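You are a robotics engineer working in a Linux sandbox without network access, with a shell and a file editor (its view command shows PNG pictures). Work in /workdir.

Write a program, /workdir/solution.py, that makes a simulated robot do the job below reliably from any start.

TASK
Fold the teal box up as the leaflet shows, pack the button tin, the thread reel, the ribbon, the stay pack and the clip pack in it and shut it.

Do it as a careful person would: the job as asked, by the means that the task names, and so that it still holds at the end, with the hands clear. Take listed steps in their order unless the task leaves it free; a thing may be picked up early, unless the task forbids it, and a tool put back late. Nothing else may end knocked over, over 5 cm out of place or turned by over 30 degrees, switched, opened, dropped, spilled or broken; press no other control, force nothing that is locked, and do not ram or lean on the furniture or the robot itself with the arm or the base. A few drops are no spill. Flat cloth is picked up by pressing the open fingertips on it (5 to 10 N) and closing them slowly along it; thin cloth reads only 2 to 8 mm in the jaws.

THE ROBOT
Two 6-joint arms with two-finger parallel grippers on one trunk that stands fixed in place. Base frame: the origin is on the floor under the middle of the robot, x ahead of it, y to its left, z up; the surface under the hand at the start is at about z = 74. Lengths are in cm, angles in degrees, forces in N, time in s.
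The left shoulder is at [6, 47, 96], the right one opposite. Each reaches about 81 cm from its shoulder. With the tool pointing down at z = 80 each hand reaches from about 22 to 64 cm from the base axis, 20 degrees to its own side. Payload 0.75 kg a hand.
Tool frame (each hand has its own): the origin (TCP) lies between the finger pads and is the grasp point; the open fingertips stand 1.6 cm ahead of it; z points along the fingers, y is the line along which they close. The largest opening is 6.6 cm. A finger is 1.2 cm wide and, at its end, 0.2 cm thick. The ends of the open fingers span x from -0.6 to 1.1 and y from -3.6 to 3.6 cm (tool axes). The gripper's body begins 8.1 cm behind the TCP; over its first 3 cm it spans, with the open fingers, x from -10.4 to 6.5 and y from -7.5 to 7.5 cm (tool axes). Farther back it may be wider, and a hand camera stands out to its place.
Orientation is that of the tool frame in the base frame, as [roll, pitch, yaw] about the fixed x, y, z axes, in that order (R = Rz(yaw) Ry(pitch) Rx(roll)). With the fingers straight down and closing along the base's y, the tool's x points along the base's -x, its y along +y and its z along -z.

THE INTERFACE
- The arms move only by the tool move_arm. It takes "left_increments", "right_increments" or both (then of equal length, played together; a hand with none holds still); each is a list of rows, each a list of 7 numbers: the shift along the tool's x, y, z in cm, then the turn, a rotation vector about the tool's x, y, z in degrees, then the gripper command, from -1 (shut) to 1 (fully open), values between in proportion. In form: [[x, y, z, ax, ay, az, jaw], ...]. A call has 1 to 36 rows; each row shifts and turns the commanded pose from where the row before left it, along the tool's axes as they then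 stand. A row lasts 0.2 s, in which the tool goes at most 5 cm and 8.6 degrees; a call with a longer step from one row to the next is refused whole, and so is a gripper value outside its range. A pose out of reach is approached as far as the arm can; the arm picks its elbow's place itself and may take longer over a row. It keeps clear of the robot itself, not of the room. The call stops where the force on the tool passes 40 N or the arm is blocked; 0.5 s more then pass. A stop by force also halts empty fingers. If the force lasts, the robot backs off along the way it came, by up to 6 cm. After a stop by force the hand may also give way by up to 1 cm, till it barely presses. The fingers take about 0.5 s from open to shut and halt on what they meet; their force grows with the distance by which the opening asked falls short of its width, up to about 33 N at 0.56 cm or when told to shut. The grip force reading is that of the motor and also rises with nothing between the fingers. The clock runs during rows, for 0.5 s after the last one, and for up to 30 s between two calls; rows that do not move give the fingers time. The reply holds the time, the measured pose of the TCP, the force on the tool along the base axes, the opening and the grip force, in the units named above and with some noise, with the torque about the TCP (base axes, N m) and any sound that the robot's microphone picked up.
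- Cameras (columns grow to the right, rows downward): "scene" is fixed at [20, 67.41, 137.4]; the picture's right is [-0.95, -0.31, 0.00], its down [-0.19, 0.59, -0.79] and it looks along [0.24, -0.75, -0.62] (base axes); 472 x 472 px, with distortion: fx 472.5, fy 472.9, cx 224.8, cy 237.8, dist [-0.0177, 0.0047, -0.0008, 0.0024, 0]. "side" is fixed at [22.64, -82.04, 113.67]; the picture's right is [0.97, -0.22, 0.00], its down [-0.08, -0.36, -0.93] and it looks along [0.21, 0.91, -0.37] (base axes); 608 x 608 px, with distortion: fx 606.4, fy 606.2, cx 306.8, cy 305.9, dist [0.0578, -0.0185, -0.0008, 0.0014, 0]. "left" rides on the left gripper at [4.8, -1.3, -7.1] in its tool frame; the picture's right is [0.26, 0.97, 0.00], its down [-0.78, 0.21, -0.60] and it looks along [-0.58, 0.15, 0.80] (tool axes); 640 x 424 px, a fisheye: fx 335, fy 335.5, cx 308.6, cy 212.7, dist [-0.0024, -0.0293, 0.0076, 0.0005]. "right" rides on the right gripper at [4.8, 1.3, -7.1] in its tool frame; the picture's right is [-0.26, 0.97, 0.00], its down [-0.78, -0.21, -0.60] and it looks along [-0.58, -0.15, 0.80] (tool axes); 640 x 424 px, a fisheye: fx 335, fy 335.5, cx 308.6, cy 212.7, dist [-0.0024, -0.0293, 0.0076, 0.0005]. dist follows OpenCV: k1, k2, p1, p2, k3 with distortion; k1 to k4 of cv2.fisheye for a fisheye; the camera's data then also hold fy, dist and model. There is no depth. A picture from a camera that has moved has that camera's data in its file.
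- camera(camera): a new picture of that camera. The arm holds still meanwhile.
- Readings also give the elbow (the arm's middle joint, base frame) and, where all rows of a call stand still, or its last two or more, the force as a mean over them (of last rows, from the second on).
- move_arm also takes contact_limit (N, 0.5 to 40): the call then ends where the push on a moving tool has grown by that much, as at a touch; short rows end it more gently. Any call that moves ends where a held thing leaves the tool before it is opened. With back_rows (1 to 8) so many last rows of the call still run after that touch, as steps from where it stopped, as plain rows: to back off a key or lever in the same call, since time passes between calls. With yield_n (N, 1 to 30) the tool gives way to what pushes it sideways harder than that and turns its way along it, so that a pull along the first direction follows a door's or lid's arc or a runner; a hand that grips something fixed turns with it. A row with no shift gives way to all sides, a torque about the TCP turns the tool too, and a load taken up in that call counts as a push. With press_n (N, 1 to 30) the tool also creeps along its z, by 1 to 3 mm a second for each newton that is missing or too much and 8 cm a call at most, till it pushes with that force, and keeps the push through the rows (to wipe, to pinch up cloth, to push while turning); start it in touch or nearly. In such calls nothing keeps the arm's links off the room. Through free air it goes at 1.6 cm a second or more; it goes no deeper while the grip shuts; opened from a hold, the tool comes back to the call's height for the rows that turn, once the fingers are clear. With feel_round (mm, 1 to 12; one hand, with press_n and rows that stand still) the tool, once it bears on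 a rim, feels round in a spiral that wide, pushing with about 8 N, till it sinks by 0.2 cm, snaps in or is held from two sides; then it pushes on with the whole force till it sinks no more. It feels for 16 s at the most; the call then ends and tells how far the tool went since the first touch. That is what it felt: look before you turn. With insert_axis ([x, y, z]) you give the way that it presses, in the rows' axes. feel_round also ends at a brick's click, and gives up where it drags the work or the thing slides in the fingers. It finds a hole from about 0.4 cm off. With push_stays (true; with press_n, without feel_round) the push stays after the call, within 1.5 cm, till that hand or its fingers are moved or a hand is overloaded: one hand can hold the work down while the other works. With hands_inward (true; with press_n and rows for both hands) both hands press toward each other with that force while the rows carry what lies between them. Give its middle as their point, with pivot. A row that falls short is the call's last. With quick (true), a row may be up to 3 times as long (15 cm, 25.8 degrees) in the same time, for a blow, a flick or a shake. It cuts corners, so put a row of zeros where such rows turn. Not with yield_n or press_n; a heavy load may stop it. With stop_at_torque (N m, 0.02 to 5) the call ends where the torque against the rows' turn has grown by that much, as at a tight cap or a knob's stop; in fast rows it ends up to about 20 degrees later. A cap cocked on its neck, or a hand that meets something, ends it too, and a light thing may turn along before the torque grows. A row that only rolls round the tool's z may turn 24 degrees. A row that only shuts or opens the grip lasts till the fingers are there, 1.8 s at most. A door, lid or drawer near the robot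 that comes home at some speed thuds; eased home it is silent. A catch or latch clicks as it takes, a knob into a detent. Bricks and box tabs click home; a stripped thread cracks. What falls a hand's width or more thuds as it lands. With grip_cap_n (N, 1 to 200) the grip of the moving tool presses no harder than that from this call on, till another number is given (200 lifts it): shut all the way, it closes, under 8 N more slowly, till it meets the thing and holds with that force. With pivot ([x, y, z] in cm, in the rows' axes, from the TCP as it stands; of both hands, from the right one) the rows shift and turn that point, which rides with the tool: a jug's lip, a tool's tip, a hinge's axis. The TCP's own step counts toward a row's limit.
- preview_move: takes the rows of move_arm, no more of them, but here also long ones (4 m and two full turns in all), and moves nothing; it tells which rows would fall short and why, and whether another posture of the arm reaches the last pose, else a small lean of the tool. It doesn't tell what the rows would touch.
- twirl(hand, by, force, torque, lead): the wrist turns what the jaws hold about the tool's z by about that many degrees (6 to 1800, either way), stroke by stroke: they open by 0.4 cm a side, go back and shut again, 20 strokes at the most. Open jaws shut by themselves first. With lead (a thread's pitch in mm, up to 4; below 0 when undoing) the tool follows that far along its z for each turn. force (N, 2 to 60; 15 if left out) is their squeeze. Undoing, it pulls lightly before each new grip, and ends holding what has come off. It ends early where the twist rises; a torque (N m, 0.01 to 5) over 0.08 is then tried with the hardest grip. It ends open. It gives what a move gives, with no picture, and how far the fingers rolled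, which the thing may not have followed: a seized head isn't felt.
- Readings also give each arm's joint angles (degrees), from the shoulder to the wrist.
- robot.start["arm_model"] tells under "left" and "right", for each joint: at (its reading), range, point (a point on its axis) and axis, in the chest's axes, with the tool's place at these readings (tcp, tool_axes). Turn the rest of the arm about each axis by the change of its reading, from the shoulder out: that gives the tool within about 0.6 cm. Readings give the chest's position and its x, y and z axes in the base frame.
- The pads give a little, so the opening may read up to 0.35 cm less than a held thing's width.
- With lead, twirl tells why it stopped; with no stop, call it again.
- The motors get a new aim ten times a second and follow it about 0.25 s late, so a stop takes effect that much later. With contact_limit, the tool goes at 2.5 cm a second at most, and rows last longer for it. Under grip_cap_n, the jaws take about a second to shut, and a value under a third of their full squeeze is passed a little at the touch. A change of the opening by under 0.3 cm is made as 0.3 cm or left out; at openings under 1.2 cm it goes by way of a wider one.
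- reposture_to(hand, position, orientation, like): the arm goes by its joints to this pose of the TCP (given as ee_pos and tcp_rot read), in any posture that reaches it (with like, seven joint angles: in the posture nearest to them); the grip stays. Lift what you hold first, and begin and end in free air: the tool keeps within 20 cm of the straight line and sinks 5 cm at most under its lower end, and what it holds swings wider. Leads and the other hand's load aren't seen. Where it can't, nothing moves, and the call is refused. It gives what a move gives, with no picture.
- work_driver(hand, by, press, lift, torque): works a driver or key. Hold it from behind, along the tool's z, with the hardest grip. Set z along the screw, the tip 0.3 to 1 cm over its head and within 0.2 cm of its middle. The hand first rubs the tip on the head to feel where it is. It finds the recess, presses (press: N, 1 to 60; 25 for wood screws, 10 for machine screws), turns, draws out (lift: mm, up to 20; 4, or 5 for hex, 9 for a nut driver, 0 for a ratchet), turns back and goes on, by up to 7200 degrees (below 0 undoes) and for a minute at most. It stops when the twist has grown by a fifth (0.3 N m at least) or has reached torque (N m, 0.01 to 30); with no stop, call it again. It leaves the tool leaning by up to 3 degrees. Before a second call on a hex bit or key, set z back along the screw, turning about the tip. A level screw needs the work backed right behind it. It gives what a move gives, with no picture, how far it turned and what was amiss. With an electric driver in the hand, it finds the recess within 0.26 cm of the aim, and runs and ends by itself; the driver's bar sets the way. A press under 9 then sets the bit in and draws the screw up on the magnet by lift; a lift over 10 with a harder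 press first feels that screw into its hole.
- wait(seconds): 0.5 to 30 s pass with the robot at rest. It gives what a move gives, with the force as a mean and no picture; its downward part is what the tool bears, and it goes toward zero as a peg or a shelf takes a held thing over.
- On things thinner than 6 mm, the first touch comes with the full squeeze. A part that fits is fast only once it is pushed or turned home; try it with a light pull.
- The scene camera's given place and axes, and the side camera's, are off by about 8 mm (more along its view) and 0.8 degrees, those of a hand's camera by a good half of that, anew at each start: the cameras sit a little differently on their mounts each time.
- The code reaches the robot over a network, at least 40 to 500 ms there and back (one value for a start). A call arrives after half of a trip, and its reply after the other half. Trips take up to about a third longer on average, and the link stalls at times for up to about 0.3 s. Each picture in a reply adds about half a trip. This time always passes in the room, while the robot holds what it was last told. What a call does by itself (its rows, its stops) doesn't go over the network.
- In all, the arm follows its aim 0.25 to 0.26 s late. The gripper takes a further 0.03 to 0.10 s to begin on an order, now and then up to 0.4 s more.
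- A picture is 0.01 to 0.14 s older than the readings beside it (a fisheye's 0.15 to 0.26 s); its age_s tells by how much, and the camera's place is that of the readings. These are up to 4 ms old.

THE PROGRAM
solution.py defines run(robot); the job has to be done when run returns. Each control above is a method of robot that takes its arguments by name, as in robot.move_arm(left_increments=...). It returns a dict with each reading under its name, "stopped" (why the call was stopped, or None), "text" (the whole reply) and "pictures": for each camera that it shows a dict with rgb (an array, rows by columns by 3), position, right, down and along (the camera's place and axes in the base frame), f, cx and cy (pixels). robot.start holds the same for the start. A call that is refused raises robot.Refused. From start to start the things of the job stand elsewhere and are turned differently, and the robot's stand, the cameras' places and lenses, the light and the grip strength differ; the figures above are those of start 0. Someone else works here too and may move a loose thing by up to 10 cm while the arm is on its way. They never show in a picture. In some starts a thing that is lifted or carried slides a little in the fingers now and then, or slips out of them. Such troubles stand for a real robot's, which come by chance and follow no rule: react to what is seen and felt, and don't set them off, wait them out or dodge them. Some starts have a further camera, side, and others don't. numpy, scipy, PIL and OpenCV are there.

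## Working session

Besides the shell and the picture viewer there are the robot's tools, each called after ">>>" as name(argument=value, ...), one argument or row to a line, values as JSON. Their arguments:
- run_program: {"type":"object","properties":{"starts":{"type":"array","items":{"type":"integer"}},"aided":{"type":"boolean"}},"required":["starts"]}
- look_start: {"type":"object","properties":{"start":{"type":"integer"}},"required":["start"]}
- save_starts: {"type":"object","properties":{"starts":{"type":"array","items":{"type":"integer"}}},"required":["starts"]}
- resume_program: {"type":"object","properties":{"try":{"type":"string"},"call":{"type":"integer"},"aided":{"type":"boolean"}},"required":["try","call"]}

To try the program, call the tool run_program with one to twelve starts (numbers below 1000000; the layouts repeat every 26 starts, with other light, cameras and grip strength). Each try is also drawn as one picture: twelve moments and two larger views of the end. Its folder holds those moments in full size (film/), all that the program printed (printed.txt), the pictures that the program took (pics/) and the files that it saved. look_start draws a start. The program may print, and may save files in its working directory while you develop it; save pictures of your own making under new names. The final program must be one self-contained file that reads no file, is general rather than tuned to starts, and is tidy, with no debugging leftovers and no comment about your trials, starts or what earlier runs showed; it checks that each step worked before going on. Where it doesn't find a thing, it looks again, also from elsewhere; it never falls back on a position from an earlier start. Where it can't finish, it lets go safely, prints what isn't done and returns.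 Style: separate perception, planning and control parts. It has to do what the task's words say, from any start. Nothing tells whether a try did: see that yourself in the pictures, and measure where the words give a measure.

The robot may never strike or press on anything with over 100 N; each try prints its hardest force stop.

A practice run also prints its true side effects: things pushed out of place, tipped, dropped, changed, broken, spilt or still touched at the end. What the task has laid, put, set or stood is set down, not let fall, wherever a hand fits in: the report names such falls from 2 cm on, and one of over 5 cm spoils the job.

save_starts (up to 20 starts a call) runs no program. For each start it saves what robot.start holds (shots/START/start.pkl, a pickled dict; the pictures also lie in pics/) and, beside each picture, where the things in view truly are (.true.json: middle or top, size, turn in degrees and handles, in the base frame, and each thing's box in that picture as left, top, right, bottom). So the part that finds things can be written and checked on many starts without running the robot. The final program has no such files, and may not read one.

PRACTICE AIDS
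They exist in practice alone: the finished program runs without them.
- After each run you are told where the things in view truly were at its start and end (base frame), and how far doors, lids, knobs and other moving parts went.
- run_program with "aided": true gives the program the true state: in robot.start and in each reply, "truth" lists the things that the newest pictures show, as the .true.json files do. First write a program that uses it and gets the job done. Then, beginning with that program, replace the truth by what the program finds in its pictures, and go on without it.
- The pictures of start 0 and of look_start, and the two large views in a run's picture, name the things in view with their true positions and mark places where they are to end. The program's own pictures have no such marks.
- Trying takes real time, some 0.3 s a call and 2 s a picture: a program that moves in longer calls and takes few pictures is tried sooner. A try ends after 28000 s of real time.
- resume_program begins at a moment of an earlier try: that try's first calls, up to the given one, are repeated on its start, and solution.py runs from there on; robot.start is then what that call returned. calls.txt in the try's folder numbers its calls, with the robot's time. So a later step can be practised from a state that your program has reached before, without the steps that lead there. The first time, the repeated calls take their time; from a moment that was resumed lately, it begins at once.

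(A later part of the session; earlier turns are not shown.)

>>> run_program(
  starts=[13,48,16,17,18,19],
  aided=true,
)

```text
start 13: the program ran to its end; ended at 1208 s after 486 calls; force stops 1, the hardest at 40 N; side effects: none; picture: runs/066_start13/film.png
truly, at the start (base frame, cm): teal box middle [41.5, 2.4, 74.1], turned 19.0 degrees; button tin middle [37.8, -25.1, 75.9], turned -122.0 degrees; teal box inside top [41.4, 2.5, 74.3], turned 19.0 degrees; thread reel middle [33.3, -32.5, 76.3], turned -122.0 degrees; ribbon middle [45.0, -29.6, 75.7], turned -122.0 degrees; stay pack middle [40.8, -36.9, 75.8], turned -32.0 degrees; clip pack middle [51.1, -35.9, 75.9], turned -122.0 degrees; teal box left side middle [30.2, -1.6, 74.1], turned to 0.0 degrees (shut 90.0, open 0.0); teal box left back ear middle [27.0, 7.7, 74.1], turned to 0.0 degrees (shut 90.0, open 0.0); teal box left front ear middle [33.6, -11.2, 74.1], turned to -0.0 degrees (shut 90.0, open 0.0); teal box back wall middle [38.2, 11.7, 74.1], turned to -0.0 degrees (shut 90.0, open 0.0); teal box front wall middle [44.8, -7.0, 74.1], turned to -0.0 degrees (shut 90.0, open 0.0); teal box wall top middle [45.6, -9.4, 74.1], turned to -0.0 degrees (shut 90.0, open 0.0); trim board middle [42.8, -33.2, 74.4], turned -122.0 degrees; teal box left lid wing middle [24.7, 17.2, 74.1], turned to 0.0 degrees (shut 90.0, open 0.0); teal box inner wall middle [46.5, -11.8, 74.1], turned to 0.0 degrees (shut 90.0, open 0.0)
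truly, at the end (base frame, cm): teal box middle [39.4, 2.4, 74.1], turned 0.0 degrees; button tin middle [35.7, 6.0, 75.4], turned -116.0 degrees; teal box inside top [39.4, 2.6, 74.3], turned 0.0 degrees; thread reel middle [43.9, 0.8, 75.8], turned -101.0 degrees; ribbon middle [42.7, 6.1, 75.2], turned -122.0 degrees; stay pack middle [39.4, 0.2, 75.3], turned -91.0 degrees; clip pack middle [34.6, 0.7, 75.4], turned -91.0 degrees; teal box wall top middle [39.3, -4.9, 78.7], turned to 81.7 degrees (shut 90.0, open 0.0); teal box left front ear middle [32.5, -4.9, 76.4], turned to 89.6 degrees (shut 90.0, open 0.0); teal box front wall middle [39.3, -5.3, 76.4], turned to 89.4 degrees (shut 90.0, open 0.0); teal box inner wall middle [39.3, -4.6, 76.5], turned to 97.3 degrees (shut 90.0, open 0.0); teal box lid flap middle [39.3, -4.1, 76.9], turned to 86.9 degrees (shut 90.0, open 0.0); trim board middle [42.8, -33.2, 74.4], turned -122.0 degrees; teal box left back ear middle [32.3, 9.8, 76.4], turned to 89.4 degrees (shut 90.0, open 0.0); teal box right front ear middle [46.1, -5.0, 76.4], turned to 89.6 degrees (shut 90.0, open 0.0); teal box left lid wing middle [30.2, 2.9, 77.0], turned to 91.3 degrees (shut 90.0, open 0.0)
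truly, parts that move: teal box left side turns from 90 (shut) to 0 (open) degrees: 0 at the start, 0 to 150.6 on the way, 89.7 at the end; teal box left back ear turns from 90 (shut) to 0 (open) degrees: 0 at the start, -44.2 to 149.5 on the way, 89.4 at the end; teal box left front ear turns from 90 (shut) to 0 (open) degrees: -0 at the start, -44.2 to 149.9 on the way, 89.6 at the end; teal box back wall turns from 90 (shut) to 0 (open) degrees: -0 at the start, -1.9 to 90.6 on the way, 87.2 at the end; teal box front wall turns from 90 (shut) to 0 (open) degrees: -0 at the start, -2.4 to 90.6 on the way, 89.4 at the end; teal box wall top turns from 90 (shut) to 0 (open) degrees: -0 at the start, -0.1 to 96.4 on the way, 81.7 at the end; teal box left lid wing turns from 90 (shut) to 0 (open) degrees: 0 at the start, 0 to 157.9 on the way, 91.3 at the end; teal box inner wall turns from 90 (shut) to 0 (open) degrees: 0 at the start, 0 to 103.1 on the way, 97.3 at the end
c87 s2 Setback: stopped in row 15 (left hand): the force on the tool passed its limit at 40 N (the readings are from after the stop); the commanded pose is n
c483 s19 == end t1194 39.4 2.4 0.0 FW89 WT82 IW97 FL87 LFE90 LBE89 LW91 RFE90
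c486 s19 real 1886 s

start 48: the program ran to its end; ended at 1069 s after 460 calls; force stops 1, the hardest at 40 N; side effects: none; picture: runs/066_start48/film.png
truly, at the start (base frame, cm): teal box middle [49.5, 2.2, 74.1], turned -8.0 degrees; button tin middle [38.9, -27.1, 75.9], turned -79.0 degrees; teal box inside top [49.5, 2.3, 74.3], turned -8.0 degrees; thread reel middle [40.7, -35.5, 76.3], turned -79.0 degrees; ribbon middle [47.3, -25.4, 75.7], turned -79.0 degrees; stay pack middle [49.1, -33.6, 75.8], turned 11.0 degrees; clip pack middle [56.0, -25.9, 75.9], turned -79.0 degrees; trim board middle [48.1, -29.5, 74.4], turned -79.0 degrees; teal box left front ear middle [36.4, -6.3, 74.1], turned to -0.0 degrees (shut 90.0, open 0.0); teal box left side middle [37.7, 3.8, 74.1], turned to 0.0 degrees (shut 90.0, open 0.0); teal box inner wall middle [47.5, -12.7, 74.1], turned to 0.0 degrees (shut 90.0, open 0.0); teal box wall top middle [47.8, -10.2, 74.1], turned to -0.0 degrees (shut 90.0, open 0.0); teal box left back ear middle [39.0, 13.5, 74.1], turned to 0.0 degrees (shut 90.0, open 0.0); teal box front wall middle [48.2, -7.7, 74.1], turned to -0.0 degrees (shut 90.0, open 0.0); teal box right front ear middle [59.9, -9.5, 74.1], turned to -0.0 degrees (shut 90.0, open 0.0); teal box back wall middle [50.8, 12.0, 74.1], turned to -0.0 degrees (shut 90.0, open 0.0)
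truly, at the end (base frame, cm): teal box middle [38.8, 0.9, 74.1], turned -3.0 degrees; button tin middle [35.2, 4.3, 75.4], turned -77.0 degrees; teal box inside top [38.8, 1.1, 74.3], turned -3.0 degrees; thread reel middle [43.5, -1.4, 75.8], turned -62.0 degrees; ribbon middle [42.4, 4.0, 75.2], turned -82.0 degrees; stay pack middle [38.7, -1.3, 75.3], turned 87.0 degrees; clip pack middle [33.9, -0.7, 75.4], turned -93.0 degrees; teal box wall top middle [38.4, -6.4, 78.7], turned to 81.0 degrees (shut 90.0, open 0.0); teal box left front ear middle [31.6, -6.1, 76.5], turned to 89.6 degrees (shut 90.0, open 0.0); teal box front wall middle [38.4, -6.8, 76.4], turned to 89.4 degrees (shut 90.0, open 0.0); teal box lid flap middle [38.4, -5.6, 77.1], turned to 87.7 degrees (shut 90.0, open 0.0); teal box inner wall middle [38.4, -6.1, 76.5], turned to 98.0 degrees (shut 90.0, open 0.0); teal box right front ear middle [45.2, -6.8, 76.5], turned to 89.6 degrees (shut 90.0, open 0.0); teal box left lid wing middle [29.7, 1.8, 77.1], turned to 92.9 degrees (shut 90.0, open 0.0); teal box lid middle [38.8, 1.6, 78.8], turned to 91.6 degrees (shut 90.0, open 0.0); teal box left side middle [29.1, 1.4, 76.4], turned to 89.0 degrees (shut 90.0, open 0.0)
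truly, parts that move: teal box left front ear turns from 90 (shut) to 0 (open) degrees: -0 at the start, -33.2 to 142.1 on the way, 89.6 at the end; teal box left side turns from 90 (shut) to 0 (open) degrees: 0 at the start, 0 to 150 on the way, 89 at the end; teal box inner wall turns from 90 (shut) to 0 (open) degrees: 0 at the start, 0 to 110.7 on the way, 98 at the end; teal box wall top turns from 90 (shut) to 0 (open) degrees: -0 at the start, -0.1 to 96.5 on the way, 81 at the end; teal box left back ear turns from 90 (shut) to 0 (open) degrees: 0 at the start, -33.8 to 142.3 on the way, 89.4 at the end; teal box front wall turns from 90 (shut) to 0 (open) degrees: -0 at the start, -2.7 to 90.2 on the way, 89.4 at the end; teal box right front ear turns from 90 (shut) to 0 (open) degrees: -0 at the start, -23.7 to 141.4 on the way, 89.6 at the end; teal box back wall turns from 90 (shut) to 0 (open) degrees: -0 at the start, -6.7 to 90.6 on the way, 87.1 at the end
c216 s8 Setback: stopped in row 5 (right hand): the force on the tool passed its limit at 40 N (the readings are from after the stop); the commanded pose is n
c457 s19 == end t1056 38.8 0.9 -3.0 FW89 WT81 IW98 L92 FL88 LS89 LFE90 LW93 RFE90
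c460 s19 real 1740 s

start 16: the program ran to its end; ended at 920 s after 400 calls; force stops 0; side effects: none; picture: runs/066_start16/film.png
truly, at the start (base frame, cm): teal box middle [47.4, 2.9, 74.1], turned 5.0 degrees; button tin middle [39.8, -25.1, 75.9], turned -83.0 degrees; teal box inside top [47.3, 3.1, 74.3], turned 5.0 degrees; thread reel middle [40.8, -33.7, 76.3], turned -83.0 degrees; ribbon middle [48.2, -24.1, 75.7], turned -83.0 degrees; stay pack middle [49.4, -32.4, 75.8], turned 7.0 degrees; clip pack middle [56.9, -25.2, 75.9], turned -83.0 degrees; teal box left side middle [35.5, 1.8, 74.1], turned to 0.0 degrees (shut 90.0, open 0.0); teal box left front ear middle [36.4, -8.3, 74.1], turned to -0.0 degrees (shut 90.0, open 0.0); teal box left back ear middle [34.6, 11.6, 74.1], turned to 0.0 degrees (shut 90.0, open 0.0); teal box front wall middle [48.2, -7.0, 74.1], turned to -0.0 degrees (shut 90.0, open 0.0); teal box back wall middle [46.5, 12.8, 74.1], turned to -0.0 degrees (shut 90.0, open 0.0); teal box wall top middle [48.5, -9.6, 74.1], turned to -0.0 degrees (shut 90.0, open 0.0); teal box left lid wing middle [34.7, 21.4, 74.1], turned to 0.0 degrees (shut 90.0, open 0.0); teal box inner wall middle [48.7, -12.1, 74.1], turned to 0.0 degrees (shut 90.0, open 0.0); trim board middle [48.7, -28.3, 74.4], turned -83.0 degrees
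truly, at the end (base frame, cm): teal box middle [36.4, 2.8, 74.2], turned 4.0 degrees; button tin middle [39.8, -25.1, 75.9], turned -83.0 degrees; teal box inside top [36.3, 3.0, 74.3], turned 4.0 degrees; thread reel middle [40.8, -33.7, 76.3], turned -83.0 degrees; ribbon middle [48.2, -24.1, 75.7], turned -83.0 degrees; stay pack middle [49.4, -32.4, 75.8], turned 7.0 degrees; clip pack middle [56.9, -25.2, 75.9], turned -83.0 degrees; teal box left lid wing middle [24.0, 21.5, 74.1], turned to -1.3 degrees (shut 90.0, open 0.0); teal box lid middle [34.9, 22.1, 74.2], turned to -0.2 degrees (shut 90.0, open 0.0); teal box left back ear middle [28.6, 9.8, 76.5], turned to 83.9 degrees (shut 90.0, open 0.0); teal box lid flap middle [34.3, 30.1, 75.7], turned to 57.4 degrees (shut 90.0, open 0.0); teal box back wall middle [35.6, 12.7, 74.2], turned to -0.0 degrees (shut 90.0, open 0.0); teal box right lid wing middle [44.1, 23.1, 75.9], turned to 89.1 degrees (shut 90.0, open 0.0); teal box left side middle [26.7, 2.0, 76.4], turned to 88.7 degrees (shut 90.0, open 0.0); teal box right back ear middle [42.9, 10.9, 76.5], turned to 84.1 degrees (shut 90.0, open 0.0); teal box wall top middle [36.9, -4.6, 78.7], turned to 81.0 degrees (shut 90.0, open 0.0)
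truly, parts that move: teal box left side turns from 90 (shut) to 0 (open) degrees: 0 at the start, 0 to 146.9 on the way, 88.7 at the end; teal box left front ear turns from 90 (shut) to 0 (open) degrees: -0 at the start, -24.2 to 142 on the way, 89.6 at the end; teal box left back ear turns from 90 (shut) to 0 (open) degrees: 0 at the start, -24.6 to 141.5 on the way, 83.9 at the end; teal box front wall turns from 90 (shut) to 0 (open) degrees: -0 at the start, -1.8 to 89.9 on the way, 89.4 at the end; teal box back wall turns from 90 (shut) to 0 (open) degrees: -0 at the start, -3.4 to 0.4 on the way, -0 at the end; teal box wall top turns from 90 (shut) to 0 (open) degrees: -0 at the start, -0.1 to 97.6 on the way, 81 at the end; teal box left lid wing turns from 90 (shut) to 0 (open) degrees: 0 at the start, -4.5 to 0.6 on the way, -1.3 at the end; teal box inner wall turns from 90 (shut) to 0 (open) degrees: 0 at the start, 0 to 112.4 on the way, 98 at the end
c111 s2 Setback: the box has left its place
c243 s8 Setback: the inner wall doesn't lie against the front wall
c259 s8 Setback: the inner wall doesn't lie against the front wall
c361 s11 Setback: an arm fell short of its aim
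c370 s11 Setback: an arm fell short of its aim
c380 s11 Setback: an arm fell short of its aim
c389 s11 Setback: an arm fell short of its aim
c399 s11 Setback: an arm fell short of its aim
c399 s11 se Unfinished("five attempts came to nothing")
<run_path>.Unfinished: five attempts came to nothing
 36.5 2.7 4.0 WT81 BW-0 L-1 FL57 LS89 LBE84 LW-4 RBE84 RW89
c400 s11 real 1437 s

start 17: the program ran to its end; ended at 1412 s after 568 calls; force stops 2, the hardest at 46 N; side effects: none; picture: runs/066_start17/film.png
truly, at the start (base frame, cm): teal box middle [44.4, 4.2, 74.1], turned -10.0 degrees; button tin middle [37.6, -26.3, 75.9], turned -84.0 degrees; teal box inside top [44.5, 4.3, 74.3], turned -10.0 degrees; thread reel middle [38.6, -34.8, 76.3], turned -84.0 degrees; ribbon middle [46.1, -25.4, 75.7], turned -84.0 degrees; stay pack middle [47.2, -33.7, 75.8], turned 6.0 degrees; clip pack middle [54.8, -26.7, 75.9], turned -84.0 degrees; teal box left front ear middle [31.0, -3.9, 74.1], turned to -0.0 degrees (shut 90.0, open 0.0); teal box left side middle [32.7, 6.2, 74.1], turned to 0.0 degrees (shut 90.0, open 0.0); teal box front wall middle [42.8, -5.6, 74.1], turned to -0.0 degrees (shut 90.0, open 0.0); teal box wall top middle [42.3, -8.2, 74.1], turned to -0.0 degrees (shut 90.0, open 0.0); teal box inner wall middle [41.9, -10.7, 74.1], turned to 0.0 degrees (shut 90.0, open 0.0); teal box left back ear middle [34.4, 15.9, 74.1], turned to 0.0 degrees (shut 90.0, open 0.0); trim board middle [46.5, -29.6, 74.4], turned -84.0 degrees; teal box back wall middle [46.1, 14.0, 74.1], turned to -0.0 degrees (shut 90.0, open 0.0); teal box right front ear middle [54.5, -7.8, 74.1], turned to -0.0 degrees (shut 90.0, open 0.0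)
truly, at the end (base frame, cm): teal box middle [43.6, -5.3, 74.1], turned 4.0 degrees; button tin middle [39.5, -2.2, 75.4], turned -74.0 degrees; teal box inside top [43.6, -5.2, 74.3], turned 4.0 degrees; thread reel middle [48.4, -6.7, 75.8], turned -62.0 degrees; ribbon middle [46.5, -1.6, 75.2], turned -79.0 degrees; stay pack middle [43.6, -7.2, 75.3], turned 94.0 degrees; clip pack middle [38.8, -7.6, 75.4], turned -86.0 degrees; teal box wall top middle [44.1, -12.7, 78.7], turned to 81.5 degrees (shut 90.0, open 0.0); teal box left side middle [33.9, -6.0, 76.4], turned to 88.8 degrees (shut 90.0, open 0.0); teal box lid flap middle [41.6, 22.1, 76.9], turned to 50.3 degrees (shut 90.0, open 0.0); teal box front wall middle [44.2, -13.0, 76.4], turned to 89.4 degrees (shut 90.0, open 0.0); teal box inner wall middle [44.1, -12.3, 76.5], turned to 97.4 degrees (shut 90.0, open 0.0); teal box left lid wing middle [32.9, 13.4, 76.7], turned to 87.4 degrees (shut 90.0, open 0.0); trim board middle [46.5, -29.6, 74.4], turned -84.0 degrees; teal box lid middle [42.2, 13.9, 75.0], turned to -2.7 degrees (shut 90.0, open 0.0); teal box left back ear middle [35.9, 1.7, 76.4], turned to 85.1 degrees (shut 90.0, open 0.0)
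truly, parts that move: teal box left front ear turns from 90 (shut) to 0 (open) degrees: -0 at the start, -28.5 to 141.8 on the way, 89.6 at the end; teal box left side turns from 90 (shut) to 0 (open) degrees: 0 at the start, 0 to 148.6 on the way, 88.8 at the end; teal box front wall turns from 90 (shut) to 0 (open) degrees: -0 at the start, -1.4 to 89.9 on the way, 89.4 at the end; teal box wall top turns from 90 (shut) to 0 (open) degrees: -0 at the start, -0.1 to 97.5 on the way, 81.5 at the end; teal box inner wall turns from 90 (shut) to 0 (open) degrees: 0 at the start, 0 to 110.1 on the way, 97.4 at the end; teal box left back ear turns from 90 (shut) to 0 (open) degrees: 0 at the start, -29 to 142 on the way, 85.1 at the end; teal box back wall turns from 90 (shut) to 0 (open) degrees: -0 at the start, -3.3 to 26.1 on the way, 5.9 at the end; teal box right front ear turns from 90 (shut) to 0 (open) degrees: -0 at the start, -21.1 to 133.8 on the way, 89.6 at the end
c113 s2 Setback: the box has left its place
c254 s8 Setback: the tabs didn't click
c410 s14 Setback: the thread reel isn't between the fingers
c501 s19 Setback: stopped in row 2 (left hand): the force on the tool passed its limit at 46 N (the readings are from after the stop); the commanded pose is no
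c525 s19 Setback: stopped in row 2 (left hand): the force on the tool passed its limit at 44 N (the readings are from after the stop); the commanded pose is no
c553 s19 Setback: the box doesn't look as expected
c561 s19 Setback: the box isn't to be seen
c568 s19 Setback: the box isn't to be seen
c568 s19 se Unfinished("five attempts came to nothing")
<run_path>.Unfinished: five attempts came to nothing
 43.6 -5.3 4.0 FW89 WT82 IW97 L-3 FL50 LS89 LBE85 LW87
c568 s19 real 2306 s

start 18: the program ran to its end; ended at 1274 s after 555 calls; force stops 4, the hardest at 46 N; side effects: none; picture: runs/066_start18/film.png
truly, at the start (base frame, cm): teal box middle [42.9, 3.4, 74.1], turned -18.0 degrees; button tin middle [37.5, -27.3, 75.9], turned -92.0 degrees; teal box inside top [43.0, 3.6, 74.3], turned -18.0 degrees; thread reel middle [37.2, -35.9, 76.3], turned -92.0 degrees; ribbon middle [46.0, -27.6, 75.7], turned -92.0 degrees; stay pack middle [45.9, -36.0, 75.8], turned -2.0 degrees; clip pack middle [54.5, -30.1, 75.9], turned -92.0 degrees; teal box left side middle [31.6, 7.1, 74.1], turned to 0.0 degrees (shut 90.0, open 0.0); teal box left front ear middle [28.4, -2.5, 74.1], turned to -0.0 degrees (shut 90.0, open 0.0); trim board middle [45.9, -31.8, 74.4], turned -92.0 degrees; teal box front wall middle [39.8, -6.0, 74.1], turned to -0.0 degrees (shut 90.0, open 0.0); teal box wall top middle [39.0, -8.5, 74.1], turned to -0.0 degrees (shut 90.0, open 0.0); teal box left back ear middle [34.7, 16.5, 74.1], turned to 0.0 degrees (shut 90.0, open 0.0); teal box inner wall middle [38.2, -10.9, 74.1], turned to 0.0 degrees (shut 90.0, open 0.0); teal box back wall middle [46.0, 12.8, 74.1], turned to -0.0 degrees (shut 90.0,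 open 0.0); teal box right side middle [54.2, -0.3, 74.1], turned to 0.0 degrees (shut 90.0, open 0.0)
truly, at the end (base frame, cm): teal box middle [41.1, 11.0, 74.1], turned 4.0 degrees; button tin middle [37.0, 14.4, 75.4], turned -82.0 degrees; teal box inside top [41.1, 11.2, 74.3], turned 4.0 degrees; thread reel middle [45.7, 9.6, 75.8], turned -66.0 degrees; ribbon middle [43.9, 15.2, 75.2], turned -89.0 degrees; stay pack middle [40.9, 9.2, 75.3], turned 94.0 degrees; clip pack middle [36.0, 8.7, 75.4], turned -87.0 degrees; teal box left lid wing middle [30.8, 29.8, 76.8], turned to 95.4 degrees (shut 90.0, open 0.0); teal box left back ear middle [33.5, 18.0, 76.4], turned to 84.8 degrees (shut 90.0, open 0.0); teal box lid flap middle [39.2, 38.7, 76.7], turned to 38.8 degrees (shut 90.0, open 0.0); teal box lid middle [39.8, 30.2, 75.0], turned to -2.9 degrees (shut 90.0, open 0.0); teal box back wall middle [40.4, 20.9, 74.4], turned to 6.2 degrees (shut 90.0, open 0.0); teal box left side middle [31.5, 10.3, 76.4], turned to 88.8 degrees (shut 90.0, open 0.0); teal box right lid wing middle [48.9, 31.1, 76.8], turned to 93.1 degrees (shut 90.0, open 0.0); trim board middle [45.9, -31.8, 74.4], turned -92.0 degrees; teal box right back ear middle [47.8, 19.0, 76.4], turned to 84.9 degrees (shut 90.0, open 0.0)
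truly, parts that move: teal box left side turns from 90 (shut) to 0 (open) degrees: 0 at the start, 0 to 148.6 on the way, 88.8 at the end; teal box left front ear turns from 90 (shut) to 0 (open) degrees: -0 at the start, -34.9 to 142.8 on the way, 89.6 at the end; teal box front wall turns from 90 (shut) to 0 (open) degrees: -0 at the start, -1.4 to 90.6 on the way, 89.4 at the end; teal box wall top turns from 90 (shut) to 0 (open) degrees: -0 at the start, -0.1 to 95.2 on the way, 81.3 at the end; teal box left back ear turns from 90 (shut) to 0 (open) degrees: 0 at the start, -34.8 to 141.3 on the way, 84.8 at the end; teal box inner wall turns from 90 (shut) to 0 (open) degrees: 0 at the start, 0 to 104.5 on the way, 97.7 at the end; teal box back wall turns from 90 (shut) to 0 (open) degrees: -0 at the start, -1.9 to 27 on the way, 6.2 at the end; teal box right side turns from 90 (shut) to 0 (open) degrees: 0 at the start, 0 to 146.5 on the way, 88.8 at the end
c327 s11 Setback: the box has left its place
c476 s19 Setback: stopped in row 3 (left hand): the force on the tool passed its limit at 45 N (the readings are from after the stop); the commanded pose is no
c497 s19 Setback: stopped in row 6 (left hand): the force on the tool passed its limit at 40 N (the readings are from after the stop); the commanded pose is no
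c518 s19 Setback: stopped in row 6 (left hand): the force on the tool passed its limit at 45 N (the readings are from after the stop); the commanded pose is no
c540 s19 Setback: stopped in row 3 (left hand): the force on the tool passed its limit at 46 N (the readings are from after the stop); the commanded pose is no
c552 s19 == end t1262 41.1 11.0 4.0 BW6 L-3 FL39 LS89 LBE85 LW95 RBE85 RW93
c555 s19 real 2047 s

start 19: the program ran to its end; ended at 1104 s after 500 calls; force stops 0; side effects: none; picture: runs/066_start19/film.png
truly, at the start (base frame, cm): teal box middle [44.7, -0.3, 74.1], turned 1.0 degrees; button tin middle [35.3, -22.6, 75.9], turned -108.0 degrees; teal box inside top [44.7, -0.1, 74.3], turned 1.0 degrees; thread reel middle [32.8, -30.8, 76.3], turned -108.0 degrees; ribbon middle [43.4, -25.2, 75.7], turned -108.0 degrees; stay pack middle [41.1, -33.3, 75.8], turned -18.0 degrees; clip pack middle [50.9, -29.9, 75.9], turned -108.0 degrees; teal box left side middle [32.8, -0.5, 74.1], turned to 0.0 degrees (shut 90.0, open 0.0); teal box left back ear middle [32.6, 9.3, 74.1], turned to 0.0 degrees (shut 90.0, open 0.0); trim board middle [42.2, -29.2, 74.4], turned -108.0 degrees; teal box back wall middle [44.5, 9.7, 74.1], turned to -0.0 degrees (shut 90.0, open 0.0); teal box left front ear middle [33.1, -10.7, 74.1], turned to -0.0 degrees (shut 90.0, open 0.0); teal box front wall middle [45.0, -10.2, 74.1], turned to -0.0 degrees (shut 90.0, open 0.0); teal box left lid wing middle [33.3, 19.1, 74.1], turned to 0.0 degrees (shut 90.0, open 0.0); teal box wall top middle [45.0, -12.8, 74.1], turned to -0.0 degrees (shut 90.0, open 0.0); teal box lid middle [44.3, 19.1, 74.1], turned to 0.0 degrees (shut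 90.0, open 0.0)
truly, at the end (base frame, cm): teal box middle [41.4, 1.2, 74.1], turned -1.0 degrees; button tin middle [37.8, 4.4, 75.4], turned -103.0 degrees; teal box inside top [41.4, 1.3, 74.3], turned -1.0 degrees; thread reel middle [46.0, -0.8, 75.8], turned -103.0 degrees; ribbon middle [44.7, 4.5, 75.2], turned -103.0 degrees; stay pack middle [41.2, -1.2, 75.3], turned -91.0 degrees; clip pack middle [36.5, -0.7, 75.4], turned -92.0 degrees; teal box left front ear middle [34.4, -6.0, 76.4], turned to 89.6 degrees (shut 90.0, open 0.0); teal box wall top middle [41.2, -6.2, 78.7], turned to 81.7 degrees (shut 90.0, open 0.0); trim board middle [42.2, -29.2, 74.4], turned -108.0 degrees; teal box front wall middle [41.2, -6.5, 76.4], turned to 89.4 degrees (shut 90.0, open 0.0); teal box lid flap middle [41.2, -5.4, 76.9], turned to 87.0 degrees (shut 90.0, open 0.0); teal box inner wall middle [41.2, -5.8, 76.5], turned to 97.3 degrees (shut 90.0, open 0.0); teal box left lid wing middle [32.1, 1.8, 77.0], turned to 87.6 degrees (shut 90.0, open 0.0); teal box left side middle [31.7, 1.4, 76.4], turned to 89.1 degrees (shut 90.0, open 0.0); teal box left back ear middle [34.4, 8.6, 76.4], turned to 89.5 degrees (shut 90.0, open 0.0)
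truly, parts that move: teal box left side turns from 90 (shut) to 0 (open) degrees: 0 at the start, 0 to 148.6 on the way, 89.1 at the end; teal box left back ear turns from 90 (shut) to 0 (open) degrees: 0 at the start, -28.4 to 142.3 on the way, 89.5 at the end; teal box back wall turns from 90 (shut) to 0 (open) degrees: -0 at the start, -3.6 to 90.6 on the way, 87.2 at the end; teal box left front ear turns from 90 (shut) to 0 (open) degrees: -0 at the start, -28.1 to 142.3 on the way, 89.6 at the end; teal box front wall turns from 90 (shut) to 0 (open) degrees: -0 at the start, -1.7 to 89.9 on the way, 89.4 at the end; teal box left lid wing turns from 90 (shut) to 0 (open) degrees: 0 at the start, 0 to 127.1 on the way, 87.6 at the end; teal box wall top turns from 90 (shut) to 0 (open) degrees: -0 at the start, -0.1 to 97.7 on the way, 81.7 at the end; teal box lid turns from 90 (shut) to 0 (open) degrees: 0 at the start, -0.2 to 92.5 on the way, 92.5 at the end
c96 s2 Setback: the box has left its place
c231 s8 Setback: the inner wall doesn't lie against the front wall
c497 s19 == end t1092 41.4 1.2 -1.0 FW89 WT82 IW97 FL87 LS89 LFE90 LBE90 LW88
c500 s19 real 1809 s
```

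```bash
cd /workdir && wc -l src/*.py && ls runs | tail -20
```

```text
    81 src/a_geom.py
    21 src/dev_ctl.py
    93 src/dev_flat.py
   345 src/dev_fold.py
    46 src/dev_kin.py
   107 src/dev_lid.py
   280 src/dev_rig.py
   130 src/hook.py
   104 src/p0_head.py
   165 src/p1_model.py
   309 src/p2_see.py
    66 src/p3_items.py
   380 src/p4_plan.py
   196 src/p5_ctl.py
   447 src/p6_job.py
  2770 total
063_start22
063_start3
063_start5
064_start3
065_start1
065_start11
065_start13
065_start14
065_start2
065_start4
065_start6
065_start7
065_start8
065_start9
066_start13
066_start16
066_start17
066_start18
066_start19
066_start48
```

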